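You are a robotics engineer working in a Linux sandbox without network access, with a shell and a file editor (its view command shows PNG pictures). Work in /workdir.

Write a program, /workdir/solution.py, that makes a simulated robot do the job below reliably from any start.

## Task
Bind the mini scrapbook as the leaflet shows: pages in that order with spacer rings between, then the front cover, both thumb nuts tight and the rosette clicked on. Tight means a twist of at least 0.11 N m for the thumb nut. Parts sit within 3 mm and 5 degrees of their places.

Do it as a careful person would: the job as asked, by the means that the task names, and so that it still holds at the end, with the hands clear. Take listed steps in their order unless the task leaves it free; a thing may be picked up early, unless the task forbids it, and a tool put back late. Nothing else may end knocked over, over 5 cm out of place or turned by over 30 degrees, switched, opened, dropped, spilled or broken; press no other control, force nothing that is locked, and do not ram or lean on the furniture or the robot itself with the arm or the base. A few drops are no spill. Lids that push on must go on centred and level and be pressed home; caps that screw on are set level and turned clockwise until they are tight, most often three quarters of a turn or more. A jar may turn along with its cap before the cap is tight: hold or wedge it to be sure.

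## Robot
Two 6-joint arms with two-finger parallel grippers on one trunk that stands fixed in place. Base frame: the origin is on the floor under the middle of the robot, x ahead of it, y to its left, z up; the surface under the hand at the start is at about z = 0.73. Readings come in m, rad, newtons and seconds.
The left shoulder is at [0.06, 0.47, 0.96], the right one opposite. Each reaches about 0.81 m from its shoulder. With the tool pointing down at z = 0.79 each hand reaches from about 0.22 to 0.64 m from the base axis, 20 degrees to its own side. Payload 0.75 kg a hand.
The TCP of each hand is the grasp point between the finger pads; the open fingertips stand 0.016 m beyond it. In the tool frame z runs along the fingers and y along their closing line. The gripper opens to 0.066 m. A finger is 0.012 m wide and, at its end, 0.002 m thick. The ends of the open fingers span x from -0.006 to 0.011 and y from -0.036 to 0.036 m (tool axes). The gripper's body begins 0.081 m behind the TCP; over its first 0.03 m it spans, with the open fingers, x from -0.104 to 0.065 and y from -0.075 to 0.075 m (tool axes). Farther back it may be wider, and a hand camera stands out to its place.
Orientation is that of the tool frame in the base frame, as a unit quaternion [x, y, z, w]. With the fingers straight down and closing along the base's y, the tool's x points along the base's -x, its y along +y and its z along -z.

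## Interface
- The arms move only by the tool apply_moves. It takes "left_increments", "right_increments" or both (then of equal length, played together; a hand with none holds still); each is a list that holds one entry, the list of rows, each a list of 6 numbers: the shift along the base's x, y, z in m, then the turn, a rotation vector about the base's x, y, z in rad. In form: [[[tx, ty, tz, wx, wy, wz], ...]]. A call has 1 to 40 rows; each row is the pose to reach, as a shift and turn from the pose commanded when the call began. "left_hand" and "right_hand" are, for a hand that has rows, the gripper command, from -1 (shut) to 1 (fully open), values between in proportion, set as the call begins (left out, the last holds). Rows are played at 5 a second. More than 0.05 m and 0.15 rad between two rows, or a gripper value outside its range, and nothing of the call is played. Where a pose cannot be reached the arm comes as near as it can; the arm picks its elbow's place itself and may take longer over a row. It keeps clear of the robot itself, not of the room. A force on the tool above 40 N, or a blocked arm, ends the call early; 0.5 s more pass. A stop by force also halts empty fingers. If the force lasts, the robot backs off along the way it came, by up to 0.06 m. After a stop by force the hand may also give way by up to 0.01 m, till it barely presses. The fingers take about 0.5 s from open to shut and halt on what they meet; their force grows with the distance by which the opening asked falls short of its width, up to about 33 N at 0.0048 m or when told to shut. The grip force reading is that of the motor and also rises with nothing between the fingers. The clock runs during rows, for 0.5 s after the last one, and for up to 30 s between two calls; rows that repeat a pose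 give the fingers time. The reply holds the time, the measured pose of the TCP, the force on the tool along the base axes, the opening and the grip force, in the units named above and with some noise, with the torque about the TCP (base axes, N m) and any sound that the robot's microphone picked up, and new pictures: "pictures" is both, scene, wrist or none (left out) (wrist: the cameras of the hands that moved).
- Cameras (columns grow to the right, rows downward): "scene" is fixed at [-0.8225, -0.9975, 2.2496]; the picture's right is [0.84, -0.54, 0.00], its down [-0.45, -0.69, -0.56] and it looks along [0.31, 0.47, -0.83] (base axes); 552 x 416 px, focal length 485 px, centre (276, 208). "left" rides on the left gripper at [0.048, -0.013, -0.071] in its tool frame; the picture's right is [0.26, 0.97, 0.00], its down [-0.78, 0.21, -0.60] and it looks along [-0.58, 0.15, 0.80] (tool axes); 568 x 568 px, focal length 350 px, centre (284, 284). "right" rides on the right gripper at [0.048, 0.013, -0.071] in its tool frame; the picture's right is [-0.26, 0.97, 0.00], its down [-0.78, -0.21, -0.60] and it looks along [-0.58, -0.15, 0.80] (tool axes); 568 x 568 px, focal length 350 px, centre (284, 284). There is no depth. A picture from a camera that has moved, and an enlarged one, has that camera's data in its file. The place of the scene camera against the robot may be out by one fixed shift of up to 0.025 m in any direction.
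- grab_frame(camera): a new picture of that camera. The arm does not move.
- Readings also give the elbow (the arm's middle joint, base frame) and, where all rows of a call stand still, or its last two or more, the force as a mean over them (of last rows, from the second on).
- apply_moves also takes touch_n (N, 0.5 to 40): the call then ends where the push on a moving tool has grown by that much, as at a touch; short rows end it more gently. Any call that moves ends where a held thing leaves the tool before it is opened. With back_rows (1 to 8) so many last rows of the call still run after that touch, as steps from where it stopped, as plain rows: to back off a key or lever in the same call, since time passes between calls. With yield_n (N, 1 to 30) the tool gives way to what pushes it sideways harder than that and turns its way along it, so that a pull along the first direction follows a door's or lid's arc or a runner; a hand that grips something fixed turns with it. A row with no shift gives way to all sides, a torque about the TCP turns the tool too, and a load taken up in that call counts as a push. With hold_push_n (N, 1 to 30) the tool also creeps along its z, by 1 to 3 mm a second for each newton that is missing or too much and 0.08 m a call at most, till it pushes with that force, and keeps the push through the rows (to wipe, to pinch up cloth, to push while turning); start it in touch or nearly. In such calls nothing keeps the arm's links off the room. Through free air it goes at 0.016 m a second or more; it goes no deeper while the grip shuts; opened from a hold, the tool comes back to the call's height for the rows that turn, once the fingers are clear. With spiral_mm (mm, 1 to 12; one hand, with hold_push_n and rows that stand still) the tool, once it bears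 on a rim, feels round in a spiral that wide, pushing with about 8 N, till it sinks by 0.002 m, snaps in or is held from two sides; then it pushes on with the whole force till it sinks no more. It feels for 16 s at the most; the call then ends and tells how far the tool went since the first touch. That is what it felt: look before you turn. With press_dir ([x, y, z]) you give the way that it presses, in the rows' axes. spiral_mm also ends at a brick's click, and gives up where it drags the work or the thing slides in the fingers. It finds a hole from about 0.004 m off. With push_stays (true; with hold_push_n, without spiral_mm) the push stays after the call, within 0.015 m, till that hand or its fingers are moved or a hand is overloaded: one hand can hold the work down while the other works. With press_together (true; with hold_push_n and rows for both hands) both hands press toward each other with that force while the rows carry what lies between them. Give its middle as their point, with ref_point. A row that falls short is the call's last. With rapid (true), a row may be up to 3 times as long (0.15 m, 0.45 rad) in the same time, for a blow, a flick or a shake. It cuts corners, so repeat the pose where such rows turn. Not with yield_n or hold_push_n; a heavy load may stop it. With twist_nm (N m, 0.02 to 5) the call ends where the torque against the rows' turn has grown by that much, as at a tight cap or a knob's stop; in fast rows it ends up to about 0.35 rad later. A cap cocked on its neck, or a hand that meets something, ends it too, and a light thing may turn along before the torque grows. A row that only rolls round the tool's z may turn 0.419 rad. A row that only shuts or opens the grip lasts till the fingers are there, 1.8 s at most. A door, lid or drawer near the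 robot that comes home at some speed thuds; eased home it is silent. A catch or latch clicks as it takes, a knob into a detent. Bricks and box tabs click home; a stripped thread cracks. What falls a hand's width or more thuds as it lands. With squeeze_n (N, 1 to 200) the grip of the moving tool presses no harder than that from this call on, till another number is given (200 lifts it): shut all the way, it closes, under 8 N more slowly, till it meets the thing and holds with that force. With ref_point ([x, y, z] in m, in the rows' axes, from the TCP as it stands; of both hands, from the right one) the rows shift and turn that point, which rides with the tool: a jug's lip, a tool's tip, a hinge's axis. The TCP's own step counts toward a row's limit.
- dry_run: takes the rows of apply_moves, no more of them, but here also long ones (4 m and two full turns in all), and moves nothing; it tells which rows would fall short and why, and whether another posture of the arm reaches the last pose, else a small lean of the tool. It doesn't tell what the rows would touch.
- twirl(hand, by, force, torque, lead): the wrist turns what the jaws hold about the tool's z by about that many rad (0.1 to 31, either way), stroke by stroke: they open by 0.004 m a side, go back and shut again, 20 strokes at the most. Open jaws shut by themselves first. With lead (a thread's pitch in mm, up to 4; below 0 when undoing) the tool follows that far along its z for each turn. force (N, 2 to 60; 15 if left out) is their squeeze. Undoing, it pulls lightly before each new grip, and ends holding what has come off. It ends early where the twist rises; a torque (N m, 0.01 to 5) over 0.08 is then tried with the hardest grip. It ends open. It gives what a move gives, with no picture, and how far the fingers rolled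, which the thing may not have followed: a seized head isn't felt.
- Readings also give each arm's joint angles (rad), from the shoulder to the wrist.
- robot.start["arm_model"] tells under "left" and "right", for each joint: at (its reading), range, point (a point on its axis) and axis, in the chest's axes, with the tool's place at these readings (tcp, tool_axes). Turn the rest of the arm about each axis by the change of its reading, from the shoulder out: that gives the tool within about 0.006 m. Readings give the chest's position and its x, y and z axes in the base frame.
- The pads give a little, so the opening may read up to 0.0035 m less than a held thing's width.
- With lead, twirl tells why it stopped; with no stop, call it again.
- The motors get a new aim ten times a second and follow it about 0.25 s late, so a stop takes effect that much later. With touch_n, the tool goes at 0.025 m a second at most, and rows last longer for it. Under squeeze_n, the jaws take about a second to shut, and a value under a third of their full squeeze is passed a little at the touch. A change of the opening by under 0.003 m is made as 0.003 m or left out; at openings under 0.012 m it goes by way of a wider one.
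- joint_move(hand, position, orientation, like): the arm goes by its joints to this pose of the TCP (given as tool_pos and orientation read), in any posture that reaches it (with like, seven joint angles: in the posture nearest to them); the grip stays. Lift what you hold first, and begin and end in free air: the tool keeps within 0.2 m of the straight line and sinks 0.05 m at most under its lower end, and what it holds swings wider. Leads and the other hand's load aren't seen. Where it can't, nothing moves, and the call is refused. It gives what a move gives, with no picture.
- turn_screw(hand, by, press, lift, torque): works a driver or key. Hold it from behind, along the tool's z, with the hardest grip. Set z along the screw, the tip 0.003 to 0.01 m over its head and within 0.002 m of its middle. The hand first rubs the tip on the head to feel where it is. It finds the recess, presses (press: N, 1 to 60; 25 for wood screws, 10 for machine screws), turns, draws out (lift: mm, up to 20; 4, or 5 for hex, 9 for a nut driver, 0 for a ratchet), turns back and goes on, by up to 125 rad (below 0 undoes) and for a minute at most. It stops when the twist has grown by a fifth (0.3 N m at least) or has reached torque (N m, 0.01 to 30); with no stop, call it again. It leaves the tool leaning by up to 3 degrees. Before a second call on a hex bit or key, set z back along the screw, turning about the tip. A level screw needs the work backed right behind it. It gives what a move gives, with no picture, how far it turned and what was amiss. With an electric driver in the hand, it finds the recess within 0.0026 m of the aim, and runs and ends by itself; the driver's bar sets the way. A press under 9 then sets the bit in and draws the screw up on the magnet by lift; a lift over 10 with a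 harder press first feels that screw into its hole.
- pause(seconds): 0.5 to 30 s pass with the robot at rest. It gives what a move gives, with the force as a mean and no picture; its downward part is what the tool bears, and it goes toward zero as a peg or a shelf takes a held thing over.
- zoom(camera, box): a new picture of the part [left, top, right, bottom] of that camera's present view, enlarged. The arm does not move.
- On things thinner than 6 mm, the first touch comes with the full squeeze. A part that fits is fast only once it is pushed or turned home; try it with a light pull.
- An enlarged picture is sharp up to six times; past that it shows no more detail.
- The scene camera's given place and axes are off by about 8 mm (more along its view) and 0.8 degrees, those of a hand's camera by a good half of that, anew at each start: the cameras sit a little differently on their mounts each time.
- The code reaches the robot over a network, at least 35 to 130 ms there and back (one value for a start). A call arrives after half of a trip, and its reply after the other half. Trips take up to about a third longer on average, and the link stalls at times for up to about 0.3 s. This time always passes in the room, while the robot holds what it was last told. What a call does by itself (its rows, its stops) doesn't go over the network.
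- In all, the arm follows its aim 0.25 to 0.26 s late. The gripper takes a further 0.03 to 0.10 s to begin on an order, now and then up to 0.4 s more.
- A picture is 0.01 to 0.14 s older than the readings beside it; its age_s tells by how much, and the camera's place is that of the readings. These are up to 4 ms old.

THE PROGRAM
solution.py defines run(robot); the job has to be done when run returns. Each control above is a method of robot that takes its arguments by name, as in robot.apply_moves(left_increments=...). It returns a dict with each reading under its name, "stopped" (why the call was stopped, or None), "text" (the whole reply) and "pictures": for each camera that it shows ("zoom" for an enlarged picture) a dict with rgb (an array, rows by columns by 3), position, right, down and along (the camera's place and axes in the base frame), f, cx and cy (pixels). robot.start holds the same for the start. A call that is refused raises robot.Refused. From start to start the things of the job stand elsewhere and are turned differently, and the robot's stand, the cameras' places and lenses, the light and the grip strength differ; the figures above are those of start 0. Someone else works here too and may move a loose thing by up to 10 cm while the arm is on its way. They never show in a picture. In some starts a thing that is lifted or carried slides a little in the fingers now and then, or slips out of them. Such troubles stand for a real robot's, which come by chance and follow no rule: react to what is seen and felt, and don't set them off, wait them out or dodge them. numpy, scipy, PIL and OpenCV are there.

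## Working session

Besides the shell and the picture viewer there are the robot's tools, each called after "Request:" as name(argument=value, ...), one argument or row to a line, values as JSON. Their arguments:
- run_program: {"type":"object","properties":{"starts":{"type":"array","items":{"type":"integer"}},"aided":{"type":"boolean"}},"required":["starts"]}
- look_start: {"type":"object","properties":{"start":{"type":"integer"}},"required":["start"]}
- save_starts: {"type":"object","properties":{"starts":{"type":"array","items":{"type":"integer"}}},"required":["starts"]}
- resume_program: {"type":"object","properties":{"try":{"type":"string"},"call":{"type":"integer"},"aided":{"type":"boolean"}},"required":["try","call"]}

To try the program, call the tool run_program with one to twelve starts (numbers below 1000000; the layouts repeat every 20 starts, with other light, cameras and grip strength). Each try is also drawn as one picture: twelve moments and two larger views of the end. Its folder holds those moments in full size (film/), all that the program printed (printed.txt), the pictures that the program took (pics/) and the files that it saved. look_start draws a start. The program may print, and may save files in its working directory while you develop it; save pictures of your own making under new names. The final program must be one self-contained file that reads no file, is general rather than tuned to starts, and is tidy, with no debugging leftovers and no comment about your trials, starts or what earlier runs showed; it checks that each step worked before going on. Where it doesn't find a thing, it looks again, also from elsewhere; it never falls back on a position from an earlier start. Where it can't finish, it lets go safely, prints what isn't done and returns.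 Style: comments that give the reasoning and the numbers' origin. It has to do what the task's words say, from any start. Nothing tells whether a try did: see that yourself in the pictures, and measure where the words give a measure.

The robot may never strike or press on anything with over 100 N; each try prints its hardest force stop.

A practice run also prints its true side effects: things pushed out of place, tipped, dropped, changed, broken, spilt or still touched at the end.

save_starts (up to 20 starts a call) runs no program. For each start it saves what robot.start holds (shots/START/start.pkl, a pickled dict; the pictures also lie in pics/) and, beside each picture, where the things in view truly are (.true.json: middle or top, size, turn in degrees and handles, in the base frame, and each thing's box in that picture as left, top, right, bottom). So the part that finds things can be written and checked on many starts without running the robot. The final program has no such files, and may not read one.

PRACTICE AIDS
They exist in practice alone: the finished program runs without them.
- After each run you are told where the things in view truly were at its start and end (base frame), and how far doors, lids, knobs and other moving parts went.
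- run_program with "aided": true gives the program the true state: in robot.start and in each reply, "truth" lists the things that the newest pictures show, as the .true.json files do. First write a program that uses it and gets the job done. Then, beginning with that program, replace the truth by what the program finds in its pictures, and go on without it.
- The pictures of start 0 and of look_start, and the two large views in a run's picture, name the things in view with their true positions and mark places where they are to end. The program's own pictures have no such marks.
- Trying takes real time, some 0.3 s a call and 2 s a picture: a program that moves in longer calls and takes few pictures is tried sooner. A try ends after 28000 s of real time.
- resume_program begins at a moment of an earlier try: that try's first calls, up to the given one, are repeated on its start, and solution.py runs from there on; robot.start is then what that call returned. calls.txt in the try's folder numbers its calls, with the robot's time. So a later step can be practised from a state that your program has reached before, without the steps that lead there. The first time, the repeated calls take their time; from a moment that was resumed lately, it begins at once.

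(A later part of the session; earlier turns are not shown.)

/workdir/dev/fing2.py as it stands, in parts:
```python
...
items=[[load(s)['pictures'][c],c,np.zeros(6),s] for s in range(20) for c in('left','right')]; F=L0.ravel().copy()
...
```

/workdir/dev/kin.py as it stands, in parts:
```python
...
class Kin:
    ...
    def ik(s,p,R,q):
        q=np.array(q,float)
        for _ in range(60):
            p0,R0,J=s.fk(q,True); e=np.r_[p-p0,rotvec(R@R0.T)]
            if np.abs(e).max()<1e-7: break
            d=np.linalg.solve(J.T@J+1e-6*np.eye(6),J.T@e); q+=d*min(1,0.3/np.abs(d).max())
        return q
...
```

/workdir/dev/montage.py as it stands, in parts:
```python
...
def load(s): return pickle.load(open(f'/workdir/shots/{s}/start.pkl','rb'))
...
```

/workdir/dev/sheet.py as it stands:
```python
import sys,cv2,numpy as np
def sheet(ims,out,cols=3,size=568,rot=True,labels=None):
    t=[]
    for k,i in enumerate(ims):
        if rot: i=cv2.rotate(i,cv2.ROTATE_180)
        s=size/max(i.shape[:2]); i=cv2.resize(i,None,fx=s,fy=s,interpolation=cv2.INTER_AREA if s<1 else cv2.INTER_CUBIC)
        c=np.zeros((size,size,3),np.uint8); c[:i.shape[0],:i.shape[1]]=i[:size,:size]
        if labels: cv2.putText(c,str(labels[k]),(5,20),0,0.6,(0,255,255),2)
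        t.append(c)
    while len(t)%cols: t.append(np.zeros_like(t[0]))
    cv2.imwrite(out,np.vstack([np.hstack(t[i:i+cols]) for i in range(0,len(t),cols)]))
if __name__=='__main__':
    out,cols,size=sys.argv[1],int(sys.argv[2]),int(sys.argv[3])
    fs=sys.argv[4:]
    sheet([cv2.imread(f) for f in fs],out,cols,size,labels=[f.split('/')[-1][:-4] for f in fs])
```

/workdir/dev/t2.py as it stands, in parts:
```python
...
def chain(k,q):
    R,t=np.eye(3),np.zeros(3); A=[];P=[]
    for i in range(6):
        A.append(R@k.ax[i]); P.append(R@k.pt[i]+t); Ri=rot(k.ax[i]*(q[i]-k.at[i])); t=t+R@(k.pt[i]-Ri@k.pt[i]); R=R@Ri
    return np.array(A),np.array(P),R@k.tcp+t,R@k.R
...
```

View /workdir/dev/a.png

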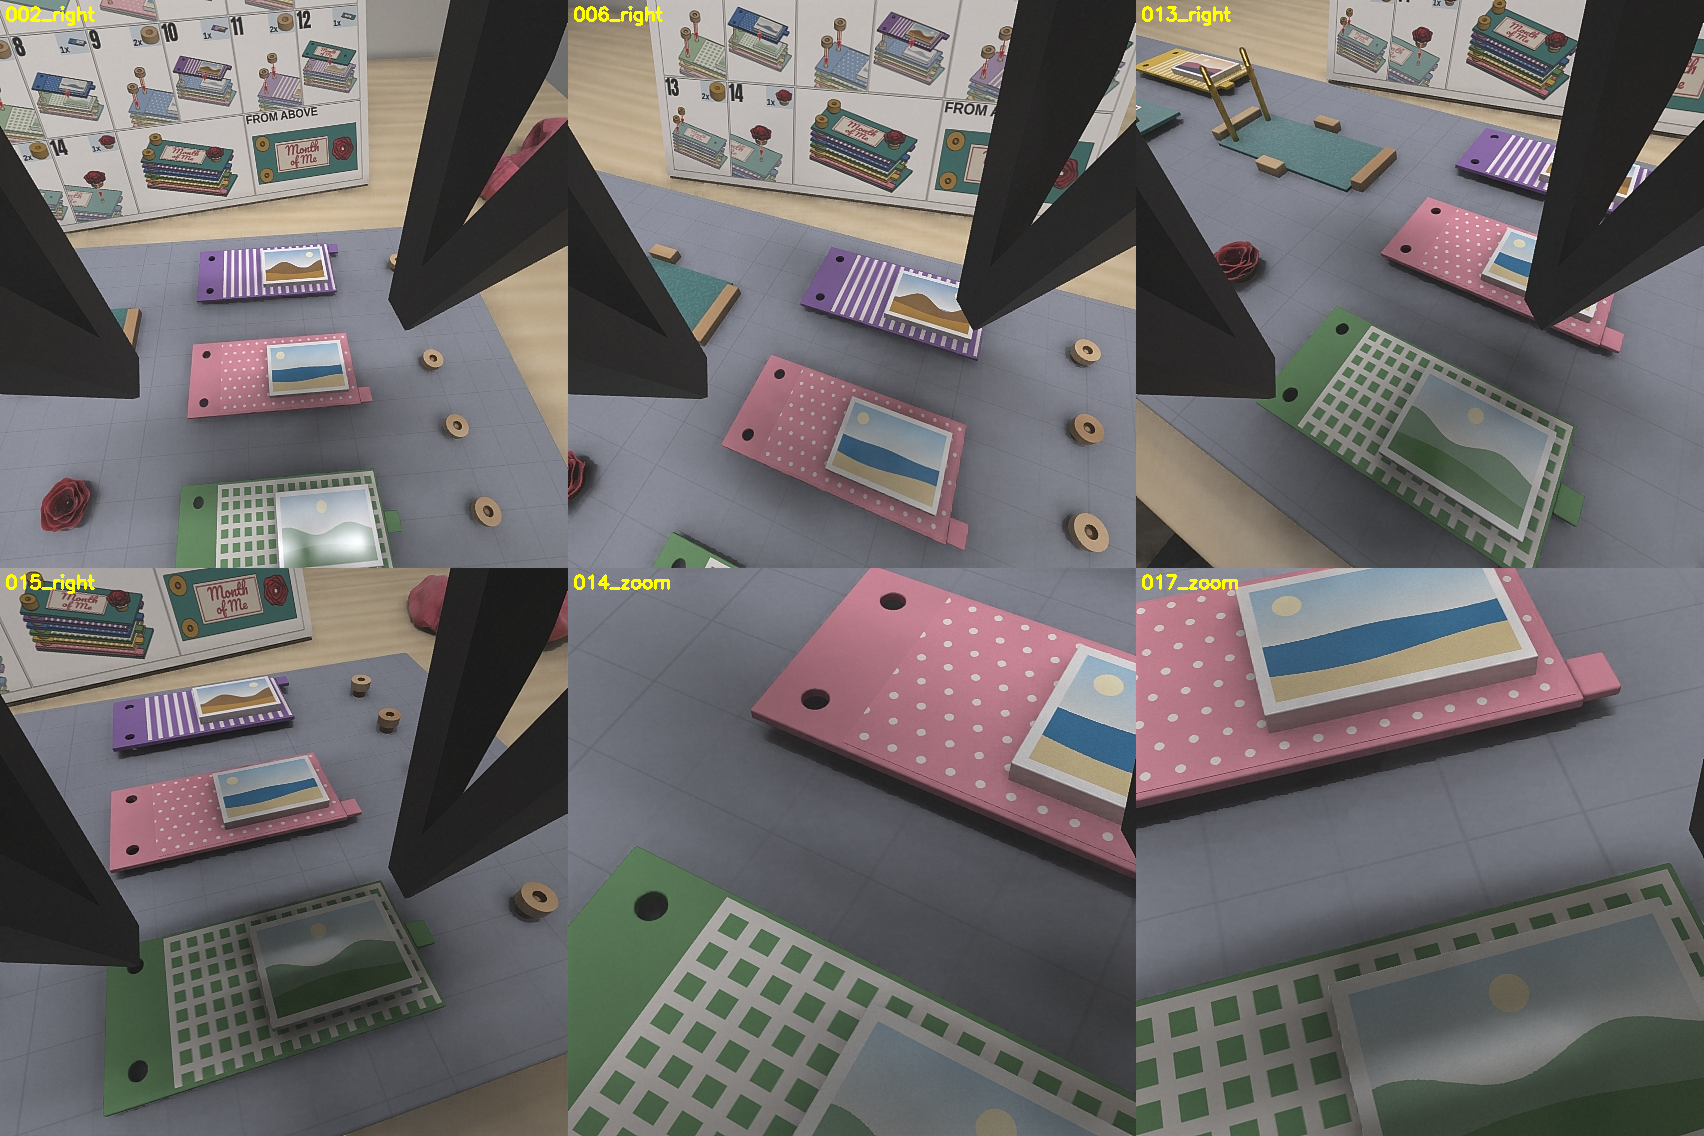

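```bash
cd /workdir; cat dev/fing.py dev/fing2.py; cat runs/005_start0/solution.py | sed -n '60,140p'; python3 -c "
import pickle
s=pickle.load(open('shots/0/start.pkl','rb')); print(s['arm_model']['right']); p=s['pictures']['right']; print({k:v for k,v in p.items() if k!='rgb'})"
```

```text
from t3 import *
from scipy.ndimage import gaussian_filter1d
from scipy.optimize import least_squares
F0=dict(w=33,z0=15.7,xa0=-1.3,xa1=-9.7,xb0=8.9,xb1=20.5,yb0=1,yb1=5,xb2=20.5,yb2=5)
def pts(F,side):
    f={k:v/1000 for k,v in F.items()}; out=[]
    for sy in(-1,1):
        near=(sy==-1)==(side=='left')
        a0=np.array([f['xa0'],sy*f['w'],f['z0']]);a1=np.array([f['xa1'],sy*f['w'],-.025]);t1=np.array([f['xb0'],sy*f['w'],f['z0']])
        b0=t1+[0,sy*f['yb0'],0]; b1=np.array([f['xb1' if near else 'xb2'],sy*(f['w']+f['yb1' if near else 'yb2']),-.025])
        for p,q,N,t in((a0,a1,[-1,0,0],np.linspace(.05,1,20)),(a0,t1,[0,0,1],np.linspace(.15,.8,12)),(b0,b1,[1,0,0],np.linspace(.05,.7,20))):
            out.append(np.c_[p+t[:,None]*(q-p),np.tile(q-p,(len(t),1)),np.tile(N,(len(t),1))])
    return np.vstack(out)
def meas(pic,T,F,side,rng):
    S=pts(F,side); Ti=inv(T); uv=proj(pic,tr(Ti,S[:,:3])); t=proj(pic,tr(Ti,S[:,:3]+S[:,3:6]*.01))-uv; t/=np.linalg.norm(t,axis=1)[:,None]; n=t[:,::-1]*[1,-1]
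    n*=np.sign(((proj(pic,tr(Ti,S[:,:3]+S[:,6:]*1e-4))-uv)*n).sum(1))[:,None]
    g=pic['rgb'].astype(np.float32).max(2); s=np.arange(-rng,rng+.01,.5); k=np.arange(-1,1.1)
    prof=samp(g,uv[:,None,None]+s[None,:,None,None]*n[:,None,None]+k[None,None,:,None]*t[:,None,None]).mean(2)
    E=gaussian_filter1d(prof,1.6,axis=1,order=1); L=gaussian_filter1d(prof,1.6,axis=1); dark=np.roll(L,5,1)<70
    j=(E*dark)[:,1:-1].argmax(1)+1; r=np.arange(len(j)); e0,e1,e2=E[r,j-1],E[r,j],E[r,j+1]; off=s[j]+(.25*(e0-e2)/(e0-2*e1+e2-1e-9)).clip(-.5,.5)
    return uv+off[:,None]*n,n,(e1>3)&(uv>3).all(1)&(uv<565).all(1)
def pose(side,x): N=NOM[side]; return T4(rot(x[3:])@N[:3,:3],N[:3,3]+x[:3])
def res(pic,side,x,F,m): return ((proj(pic,tr(inv(pose(side,x)),pts(F,side)[:,:3]))-m[0])*m[1]).sum(1)*m[2]
SG=np.array([.005]*3+[.008]*3)
if __name__=='__main__':
    items=[[load(s)['pictures'][c],c,np.zeros(6),s] for s in range(20) for c in('left','right')]; F=dict(F0); keys=list(F)
    ref={(s,c):mount(s,c) for s in(0,10,6) for c in('left','right')}
    for it,rng in enumerate((60,40,15,5,3,3,3)):
        H=np.eye(len(keys))/2**2; b=np.zeros(len(keys)); st=[]; rs=[]
        for item in items:
            pic,c,x,s=item; m=meas(pic,pose(c,x),F,c,rng); x0,sd=(ref[s,c][1],ref[s,c][2]*1.5) if (s,c) in ref else (np.zeros(6),SG)
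            x=least_squares(lambda x:np.r_[res(pic,c,x,F,m)/.3,(x-x0)/sd],x,loss='soft_l1',x_scale=SG,f_scale=3).x
            r=res(pic,c,x,F,m); J=np.array([res(pic,c,x+e*1e-5,F,m)-r for e in np.eye(6)]).T/1e-5; K=np.array([res(pic,c,x,{**F,k:F[k]+.01},m)-r for k in keys]).T/.01
            w=1/(1+(r/.5)**2)/.3**2; A=np.linalg.inv(J.T@(J*w[:,None])+np.diag(sd**-2.)); C=J.T@(K*w[:,None]); a=J.T@(w*r)+(x-x0)/sd**2
            H+=K.T@(K*w[:,None])-C.T@A@C; b+=K.T@(w*r)-C.T@A@a; item[2]=x; st.append((A,C,a)); rs.append(np.median(np.abs(r)))
        if it>=2:
            y=-np.linalg.solve(H,b)
            for k,v in zip(keys,y): F[k]+=v
            for item,(A,C,a) in zip(items,st): item[2]=item[2]-A@(a+C@y)
        print(np.median(rs),np.max(rs),{k:round(float(v),2) for k,v in F.items()})
    X=np.array([i[2] for i in items])*1000; print(X.mean(0),X.std(0),np.abs(X).max(0)); print(np.sqrt(np.diag(A))*1000)
    for pic,c,x,s in items:
        if (s,c) in ref:
            m=meas(pic,pose(c,x),F,c,3); x2=least_squares(lambda x:np.r_[res(pic,c,x,F,m)/.3,x/SG],x,loss='soft_l1',x_scale=SG,f_scale=3).x
            print(s,c,x2*1000,ref[s,c][1]*1000,np.median(np.abs(res(pic,c,x,F,m))))
import fing
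from fing import *
# lines for the right hand; near finger is at +y. Each: start xyz, end xyz
L0=np.array([[[-1.3,33,15.7],[-7.6,33,-15]],[[-1.3,33,15.7],[8.9,33,15.7]],[[8.9,34,15.7],[17,37,-15]],
             [[-1.3,-33,15.7],[-7.6,-33,-15]],[[-1.3,-33,15.7],[8.9,-33,15.7]],[[8.9,-34,15.7],[17,-37,-15]]],float)
def pts(F,side):
    L=F.reshape(6,2,3)/1000*[1,-1 if side=='left' else 1,1]; out=[]
    for k,(p,q) in enumerate(L):
        t=np.linspace(.2,.75,12) if k%3==1 else np.linspace(.08,1,20); N=[[-1,0,0],[0,0,1],[1,0,0]][k%3]
        out.append(np.c_[p+t[:,None]*(q-p),np.tile(q-p,(len(t),1)),np.tile(N,(len(t),1))])
    return np.vstack(out)
fing.pts=pts
items=[[load(s)['pictures'][c],c,np.zeros(6),s] for s in range(20) for c in('left','right')]; F=L0.ravel().copy()
ref={(s,c):mount(s,c) for s in(0,10,6) for c in('left','right')}
for it,rng in enumerate((60,40,15,6,6,4,3,3,3)):
    H=np.eye(36)/1.5**2; b=H@(F-L0.ravel()); st=[]; rs=[]
    for item in items:
        pic,c,x,s=item; m=meas(pic,pose(c,x),F,c,rng); x0,sd=(ref[s,c][1],ref[s,c][2]) if (s,c) in ref else (np.zeros(6),SG)
        x=least_squares(lambda x:np.r_[res(pic,c,x,F,m)/(1 if it>2 else 5),(x-x0)/sd],x,loss='soft_l1',x_scale=SG,f_scale=3).x
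        r=res(pic,c,x,F,m); J=np.array([res(pic,c,x+e*1e-5,F,m)-r for e in np.eye(6)]).T/1e-5; K=np.array([res(pic,c,x,F+e*.01,m)-r for e in np.eye(36)]).T/.01
        w=1/(1+(r/(.5 if it>4 else 3))**2)/1**2; A=np.linalg.inv(J.T@(J*w[:,None])+np.diag(sd**-2.)); C=J.T@(K*w[:,None]); a=J.T@(w*r)+(x-x0)/sd**2
        H+=K.T@(K*w[:,None])-C.T@A@C; b+=K.T@(w*r)-C.T@A@a; item[2]=x; st.append((A,C,a)); rs.append(np.median(np.abs(r)))
    if it>=2:
        y=-np.linalg.solve(H,b); F+=y
        for item,(A,C,a) in zip(items,st): item[2]=item[2]-A@(a+C@y)
    print(np.median(rs),np.max(rs))
print(np.round(F.reshape(6,2,3),2).tolist())
X=np.array([i[2] for i in items])*1000; print(X.mean(0),X.std(0),np.abs(X).max(0))
tip=np.array([.003,0,.012])
for pic,c,x,s in items:
    if (s,c) in ref:
        m=meas(pic,pose(c,x),F,c,3); x2=least_squares(lambda x:np.r_[res(pic,c,x,F,m)/1,x/SG],x,loss='soft_l1',x_scale=SG,f_scale=3).x
        print(s,c,x2*1000,ref[s,c][1]*1000,np.median(np.abs(res(pic,c,x,F,m))),'tip',(tr(ref[s,c][0]@inv(pose(c,x2)),tip)-tip)*1000)
    L,R=Arm(robot,'left'),Arm(robot,'right')
    T=robot.start['truth']; T=T if isinstance(T,list) else T['things']
    c=[t for t in T if t['name']=='front cover'][0]['centre']; B=np.array([c[0],c[1]-0.19,0])
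    log=[]
    def shot(a,zoom=None):
        rep=a.rep; d=dict(side=a.side,q=a.q.copy(),qc=a.qc.copy(),p=a.p,r=a.r,f=a.f,pic=rep['pictures'][a.side],t=rep['time_s'])
        if zoom: d['zoom']=robot.zoom(camera=a.side,box=zoom)['pictures']['zoom']
        log.append(d)
    rng=np.random.default_rng(0)
    def visit(a,x,y,z,daz=0,tilt=0,zoom=None):
        p=B+[x,y,z]; sh=a.k.pt[1]; az=np.degrees(np.arctan2(p[1]-sh[1],p[0]-sh[0]))+daz
        while np.linalg.norm(p-0.2*tool(az,tilt)[:,2]-sh)>0.592: tilt+=2
        if np.linalg.norm(a.cp[:2]-p[:2])>0.05:
            a.cmd(np.r_[a.cp[:2],max(a.cp[2],0.88)],a.cr); a.cmd(np.r_[p[:2],max(p[2],0.88)],tool(az,tilt))
        a.cmd(p,tool(az,tilt),pictures='wrist',hold=2); shot(a,zoom)
    L.cmd([0.3,0.35,0.97],DOWN)
    Z=[174,150,394,370]
    for a,s in ((R,-1),(L,1)):
        for x,y,z,daz,tilt in [(-.06,.2,.95,-30*-s*1,0),(0,.2,.9,0,0),(-.03,.1,.92,0,0),(-.1,.2,.84,0,0),(-.1,.2,.83,-45*-s,0),(0,.2,.83,45*-s,0),(0.08,.2,.83,0,10),(-.1,.32,.81,0,0),(0,.32,.81,30,15),(.08,.32,.81,-30,0),(0.0,.27,.88,0,20)]:
            visit(a,x,s*y,z,daz,tilt,Z if z<.85 else None)
        for x,y,z,daz,tilt in [(-.08,0,.82,0,0),(-.08,-.05,.82,20,10),(-.02,0,.92,0,0),(0.03,0.03,.87,0,0),(0.03,0.03,.87,30,20),(0.03,0.03,.87,-30,20),(0.02,0.03,.86,0,30)]:
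            visit(a,x,y,z,daz,tilt,Z if z<.9 else None)
        if a is R:
            visit(a,0.02,0.02,.885,0,20)
            q0=a.qc.copy(); sg=np.array([1,1,-1,1,1,1.])
            for v in list(np.arange(0,.02,.002))+list(np.arange(.02,-.02,-.002))+list(np.arange(-.02,0,.002)):
                a.cmdq([q0+v*sg],pictures='wrist'); shot(a)
            a.cmd(np.r_[a.cp[:2],0.95],a.cr); a.cmd([0.3,-0.35,0.97],DOWN)
    pickle.dump(dict(log=log,B=B,start={k:v for k,v in robot.start.items()}),open('log.pkl','wb'))
{'at': [0.72379, 0.19321, 0.0, 1.47341, -0.00017, 1.48685, 0.72065], 'range': [[-3.05433, 3.05433], [-1.81514, 1.22173], [0.0, 0.0], [0.03491, 3.10669], [-3.05433, 3.05433], [-1.8326, 2.19911], [-3.05433, 3.05433]], 'point': [[0.06, -0.47, -0.0481], [0.06, -0.47, 0.0], [0.06, -0.47, 0.0], [0.147, -0.3931, 0.283], [0.2961, -0.2613, 0.2638], [0.3707, -0.1954, 0.2543], [0.3698, -0.1962, 0.1495]], 'axis': [[0.0, 0.0, 1.0], [-0.6623, 0.7493, 0.0], [0.0, 0.0, 0.0], [-0.6623, 0.7493, 0.0], [0.7458, 0.6592, -0.0957], [-0.6623, 0.7493, -0.0002], [-0.0088, -0.008, -0.9999]], 'slides': [False, False, False, False, False, False, False], 'tcp': [0.369, -0.197, 0.0545], 'tool_axes': [[-1.0, -0.0023, 0.008], [-0.0024, 1.0, -0.0079], [-0.008, -0.008, -0.9999]]}
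{'position': array([ 0.3213, -0.1832,  1.0857]), 'right': array([ 0.2557,  0.9667, -0.0095]), 'down': array([ 0.7807, -0.2007,  0.5917]), 'along': array([ 0.5702, -0.1587, -0.8061]), 'f': 350.1, 'cx': 284.0, 'cy': 284.0, 'age_s': 0.032}
```

```bash
cd /workdir; python3 dev/sheet.py dev/a.png 3 500 runs/005_start0/pics/0{50,52,60,63,65}_zoom.png runs/005_start0/pics/{166,168,179,135}_zoom.png
```

```text
(no output)
```

View /workdir/dev/a.png

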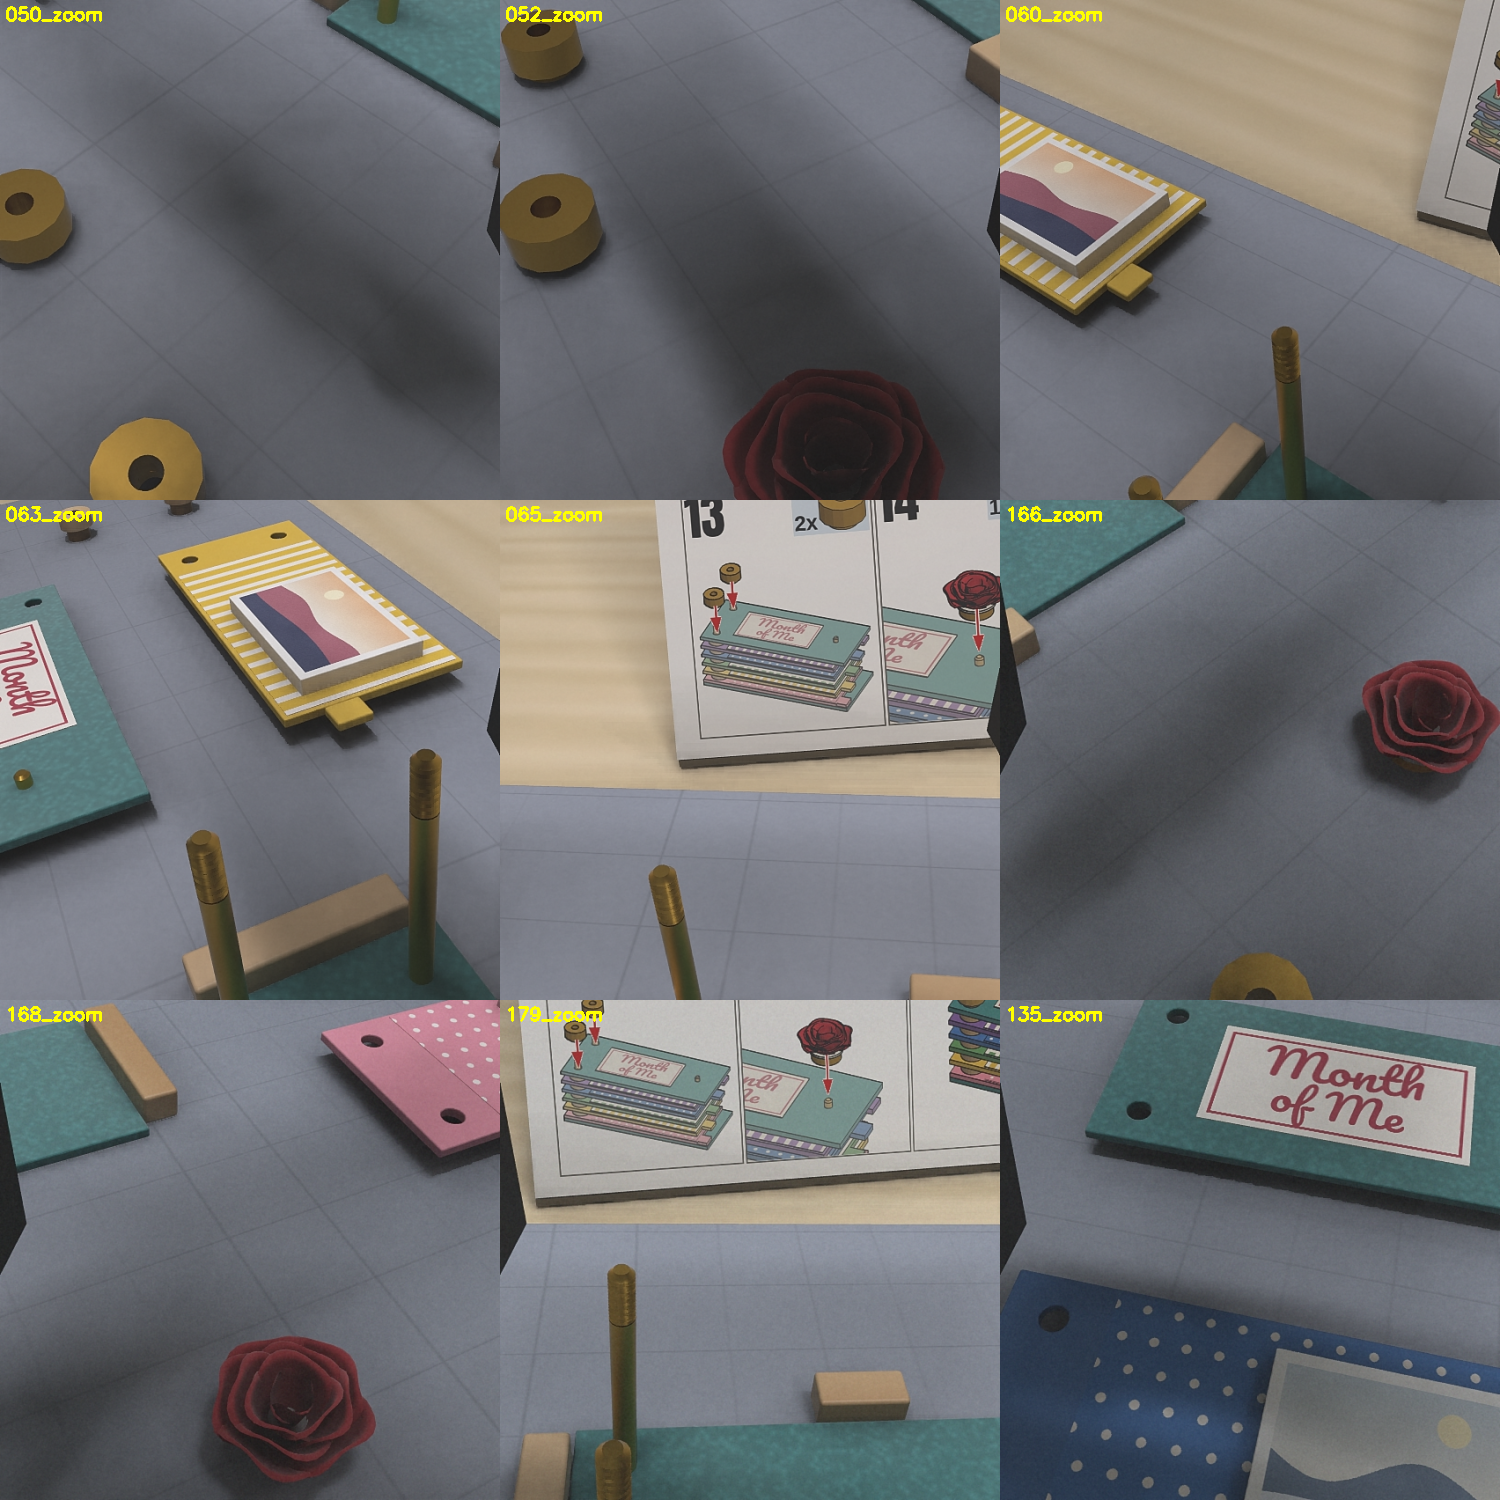

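```bash
cd /workdir; cat > dev/t5.py <<'E'
from t2 import *
np.set_printoptions(precision=1,suppress=True)
for s in (0,10,6):
    D=pickle.load(open(f'runs/005_start{s}/log.pkl','rb'))
    for side,L in (('right',D['log'][:18]),('left',D['log'][59:])):
        if s!=0 and side=='left': continue
        k=Kin(D['start'],side); print(s,side); prev=None
        for e in L:
            q=k.ik(e['p'],e['r'],e['q']); A,P,p,R=chain(k,q)
            ms=[(1,(P[1]+P[2])/2,.8),(2,(P[2]+P[4])/2,.9),(4,(P[4]*2+p)/3,1.)]
            tau=[sum(m*np.cross(x-P[j],[0,0,-9.81])@A[j] for i,x,m in ms if i>=j) for j in (1,2,3,4)]
            print(np.array(tau),(q-e['qc'])*1000, None if prev is None else np.round(q-prev,2).tolist()); prev=q
E
python3 dev/t5.py | cut -c1-130
```

```text
0 right
[ 6.7  4.1 -0.  -0. ] [-1.3  0.8 -3.5  3.6  7.7  3.8] None
[ 7.7  3.9 -0.  -0. ] [ -6.2 -12.5  13.3  14.9   3.4 -11.7] [-0.09, 0.19, -0.12, 0.01, -0.08, -0.54]
[ 8.6  4.1 -0.  -0. ] [-8.4 -9.3 14.  16.5 -2.6 -9.9] [0.2, 0.12, -0.26, 0.0, 0.14, 0.0]
[ 6.4  3.3 -0.   0. ] [ -7.9 -19.2  -1.6  18.4  13.4 -23.3] [-0.05, -0.24, 0.67, 0.0, -0.44, -0.01]
[ 6.4  3.2 -0.   0. ] [ -3.  -23.8   9.6   4.2   2.9  -7.7] [0.0, 0.02, 0.02, -0.01, -0.04, 0.8]
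[ 8.   3.6 -0.  -0. ] [ -9.1  -6.3  -8.4  24.9  23.1 -24.7] [-0.16, 0.22, -0.37, 0.02, 0.17, -1.59]
[ 8.7  3.9 -0.   0.1] [ -6.7 -18.4  15.4  21.7  -3.9 -24. ] [-0.08, 0.09, -0.15, -0.0, -0.13, 0.79]
[ 5.2  2.8 -0.   0. ] [ -8.1 -26.8   0.5  22.4  17.1 -22.3] [-0.06, -0.43, 0.79, 0.0, -0.19, 0.0]
[ 6.3  3.1 -0.1  0.1] [-13.4 -18.6  -3.3  35.2  33.  -41.8] [-0.19, 0.14, -0.19, 0.3, -0.13, -0.85]
[ 8.5  3.6 -0.   0. ] [ -2.3 -17.   15.5   9.6 -10.5 -11.2] [0.03, 0.29, -0.53, -0.31, 0.42, 1.39]
[ 6.   3.6 -0.   0.2] [-11.   11.4   1.6  31.5  11.7 -34.3] [0.16, -0.42, 0.5, 0.02, -0.39, -0.55]
[ 9.7  4.  -0.   0. ] [ -8.4 -14.5  16.8  12.4  -6.1 -11.8] [0.55, 0.62, -0.91, -0.02, 0.61, 0.02]
[ 8.5  3.6 -0.   0.1] [ -7.8  26.5   3.3  22.7  12.4 -20.9] [-0.08, -0.19, 0.43, 0.1, -0.36, -0.44]
[10.2  4.3 -0.   0. ] [ -1.5  -8.9  20.9  14.8 -10.8  -5.3] [-0.0, 0.25, -0.87, -0.09, 0.7, 0.44]
[10.7  4.4 -0.   0.2] [ -6.9  -6.3   8.1  17.6  -0.9 -13.8] [-0.04, 0.1, -0.02, 0.0, -0.29, -0.01]
[10.6  4.4 -0.1  0.1] [ -5.7  46.3 -11.6  21.1  20.8 -14.4] [-0.06, -0.0, 0.11, 0.21, -0.09, -0.64]
[10.5  4.4  0.1  0.2] [ -5.6 -16.   38.8   6.2 -26.5  -6.8] [0.12, -0.06, 0.05, -0.43, -0.05, 1.29]
[ 9.8  4.2 -0.   0.3] [ -3.4  36.    4.6  28.6   0.4 -29.3] [-0.05, -0.13, 0.39, 0.23, -0.45, -0.67]
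0 left
[ 7.1  4.1 -0.   0. ] [ -5.6 -20.2  13.1  12.5   3.2  -3.7] None
[ 8.2  4.  -0.  -0. ] [ -5.3 -12.5   6.1  18.7  15.2 -10.5] [-0.09, 0.21, -0.15, 0.01, -0.05, -0.53]
[ 9.2  4.2 -0.  -0. ] [-12.5  -5.   -3.3  21.3  16.5 -13.1] [0.18, 0.16, -0.34, 0.0, 0.18, -0.0]
[ 6.9  3.5 -0.   0. ] [-12.1 -24.7   0.7  23.8  18.3 -23.2] [-0.03, -0.29, 0.76, 0.0, -0.48, -0.01]
[ 6.9  3.4 -0.   0. ] [ -6.4 -32.   18.2  10.7  -3.2 -14.9] [0.01, 0.01, 0.03, -0.01, -0.05, 0.79]
[ 8.5  3.7 -0.  -0. ] [ -8.8 -10.7 -10.3  21.5  36.4 -12. ] [-0.16, 0.22, -0.38, 0.01, 0.19, -1.57]
[ 9.2  4.  -0.   0.1] [ -7.1 -21.5   6.4  27.6  12.6 -23.9] [-0.09, 0.09, -0.15, 0.01, -0.13, 0.77]
[ 5.5  2.9 -0.   0. ] [-13.6 -31.1   1.1  31.1  22.5 -37.2] [-0.02, -0.45, 0.85, 0.0, -0.23, -0.01]
[6.6 3.1 0.1 0.1] [ -7.8 -33.8  12.8  30.8  -0.6 -36.9] [-0.05, 0.12, -0.16, -0.28, -0.17, 0.82]
[ 8.8  3.7 -0.  -0. ] [-12.  -13.   -4.5  24.8  23.7 -24.3] [-0.14, 0.31, -0.57, 0.27, 0.49, -1.33]
[ 6.5  3.7 -0.   0.2] [-20.3  11.2  -5.5  56.2  22.9 -62.7] [0.17, -0.41, 0.51, 0.03, -0.42, 0.49]
[10.4  4.2 -0.   0. ] [ -7.4 -23.6  26.   20.1  -4.1  -6.7] [0.51, 0.71, -1.1, -0.04, 0.71, 0.06]
[10.7  4.3  0.   0.1] [ -8.2 -30.2  53.5  20.  -14.  -20.1] [0.06, 0.06, -0.09, -0.07, -0.12, 0.37]
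[10.5  4.4 -0.   0.1] [-2.9 21.  29.1 18.9 -6.4 -3. ] [-0.14, -0.08, -0.1, 0.06, 0.21, -0.37]
[10.6  4.4 -0.   0.1] [ -7.1 -19.4  19.4  25.5   3.6 -12.5] [-0.1, 0.02, 0.04, 0.01, -0.1, -0.01]
[10.2  4.3  0.1  0.2] [ -6.7  16.3  32.9  18.7 -15.7 -15.3] [0.06, -0.09, 0.27, -0.22, -0.27, 0.66]
[10.2  4.3 -0.1  0.2] [ -7.7  -4.9   5.6  24.7  23.  -15.6] [-0.12, -0.02, -0.03, 0.44, 0.04, -1.32]
[ 9.5  4.1 -0.   0.3] [-10.7  25.2  13.3  47.1   2.  -48.7] [0.07, -0.12, 0.38, -0.19, -0.48, 0.63]
10 right
[ 5.9  4.  -0.   0. ] [  2.1 -19.2  11.    2.4  -7.3   2.2] None
[ 7.1  3.8 -0.  -0. ] [ -6.3 -20.7  33.9  14.  -12.1 -13. ] [-0.08, 0.22, -0.11, 0.01, -0.09, -0.54]
[ 7.9  4.  -0.  -0. ] [-9.5 -7.9 12.7 13.5  1.2 -8.2] [0.22, 0.09, -0.21, -0.0, 0.13, 0.0]
[ 5.7  3.2 -0.   0. ] [ -6.6 -22.4   7.9  15.5   4.6 -16.9] [-0.08, -0.21, 0.62, 0.0, -0.42, -0.01]
[ 5.8  3.1 -0.   0. ] [ -2.6 -20.   11.7   3.1  -1.5  -3.7] [0.0, 0.03, 0.01, -0.01, -0.04, 0.8]
[ 7.5  3.5 -0.  -0. ] [ -6.7 -11.9   0.6  17.   13.5 -18.7] [-0.14, 0.22, -0.37, 0.01, 0.16, -1.58]
[ 8.3  3.7 -0.   0.1] [ -6.  -18.1  18.1  18.6  -8.1 -18.4] [-0.08, 0.1, -0.16, 0.0, -0.12, 0.79]
[ 4.8  2.7 -0.   0. ] [ -6.9 -31.2   5.6  17.4  16.1 -22.3] [-0.13, -0.41, 0.75, -0.0, -0.16, -0.0]
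[ 6.1  3.  -0.1  0.1] [-11.7 -15.9   3.2  31.9  21.4 -39.2] [-0.16, 0.16, -0.2, 0.32, -0.14, -0.87]
[ 8.3  3.5 -0.   0. ] [ -4.4 -12.7   7.8   5.2  -0.9  -6.5] [0.05, 0.29, -0.54, -0.33, 0.44, 1.41]
[ 5.6  3.5 -0.   0.2] [-10.5  11.2   4.5  16.4   8.4 -19.5] [0.15, -0.45, 0.53, 0.01, -0.4, -0.54]
[ 8.9  3.8 -0.   0. ] [ -8.2 -10.2  11.9   9.1  -3.5 -11.9] [0.61, 0.54, -0.72, -0.01, 0.51, 0.01]
[ 7.7  3.4 -0.   0.1] [ -2.1  24.2   6.5  14.6   3.6 -11.7] [-0.09, -0.16, 0.36, 0.1, -0.33, -0.44]
[ 9.5  4.2 -0.  -0. ] [-4.3 -9.8 21.2  9.8 -9.2 -5.4] [-0.0, 0.18, -0.75, -0.1, 0.69, 0.45]
[10.5  4.3 -0.   0. ] [  0.9 -21.1  37.7   9.4 -16.3  -4.1] [-0.02, 0.24, -0.28, -0.0, -0.03, 0.0]
[ 9.8  4.2 -0.1  0.1] [-0.7 34.6  9.3 13.9  5.2 -6.1] [-0.07, -0.15, 0.39, 0.23, -0.41, -0.69]
[9.7 4.2 0.1 0.2] [ -3.   -9.   31.1   2.7 -15.1  -3.4] [0.13, -0.04, 0.02, -0.47, -0.02, 1.37]
[ 9.   4.  -0.   0.3] [ -0.9  30.1  11.7  21.1  -6.  -19.9] [-0.05, -0.09, 0.31, 0.25, -0.43, -0.7]
6 right
[ 6.9  4.1  0.  -0. ] [ 3.6 -8.8 11.7 -2.4  5.3 -5.7] None
[ 8.1  4.  -0.  -0. ] [ -0.2 -11.2  22.2   8.1  -4.5   1.1] [-0.07, 0.22, -0.16, 0.01, -0.06, -0.52]
[ 8.7  4.1 -0.  -0. ] [-6.9 -9.4 17.   7.8 -3.8  0.3] [0.2, 0.07, -0.19, -0.0, 0.12, -0.0]
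[ 6.6  3.4 -0.   0. ] [ -5.6 -17.8   0.3  12.7   8.5 -14. ] [-0.1, -0.23, 0.65, 0.0, -0.43, -0.01]
[6.6 3.3 0.  0. ] [ -1.8 -18.3   5.8  -6.1   3.4   1.7] [0.0, 0.02, 0.01, -0.02, -0.04, 0.8]
[ 8.4  3.7 -0.  -0. ] [ -5.7  -3.5  -5.6  20.4  12.3 -17. ] [-0.12, 0.25, -0.42, 0.03, 0.18, -1.59]
[ 9.2  4.  -0.   0.1] [ -2.7 -12.   14.3  13.2 -11.2 -15.2] [-0.06, 0.11, -0.2, -0.01, -0.11, 0.79]
[ 5.8  2.9 -0.   0. ] [ -3.1 -21.1   8.1   9.9   0.2 -12.1] [-0.14, -0.43, 0.82, -0.0, -0.22, 0.0]
[ 7.1  3.2 -0.1  0.1] [ -5.9 -10.4  -2.1  20.5  15.9 -19.9] [-0.13, 0.15, -0.23, 0.27, -0.11, -0.8]
[ 9.2  3.8 -0.   0. ] [ -4.1 -14.1  13.9   2.  -13.   -9. ] [0.04, 0.31, -0.6, -0.28, 0.48, 1.33]
[ 6.7  3.7 -0.   0.2] [-5.5 23.6 -2.6  8.7  4.3 -6.5] [0.14, -0.45, 0.6, 0.01, -0.46, -0.52]
[ 9.5  3.9 -0.   0. ] [ -4.1 -14.1  14.2   7.   -5.2  -0.6] [0.57, 0.49, -0.72, -0.0, 0.55, 0.01]
[ 8.4  3.6 -0.   0.1] [ -3.1  27.    3.5  14.9   5.7 -15.3] [-0.09, -0.17, 0.39, 0.09, -0.34, -0.44]
[10.2  4.3 -0.  -0. ] [ -4.7 -20.7  47.5   9.7 -24.2  -8.8] [0.01, 0.27, -0.91, -0.09, 0.76, 0.44]
[10.6  4.4 -0.   0.2] [  0.2 -23.8  42.3   7.  -22.9  -2.3] [-0.02, 0.06, 0.05, -0.0, -0.37, 0.01]
[10.5  4.3 -0.1  0.2] [-3.8 30.4  9.4 19.   1.9 -9.5] [-0.06, 0.0, 0.09, 0.22, -0.09, -0.65]
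[10.5  4.4  0.1  0.2] [ -2.3  -4.9  23.3  -0.2 -12.2  -5.6] [0.12, -0.04, 0.01, -0.44, -0.01, 1.3]
[ 9.7  4.2 -0.   0.3] [-1.4 35.2  7.2 12.2 -5.6 -7.5] [-0.05, -0.14, 0.4, 0.22, -0.47, -0.65]
```

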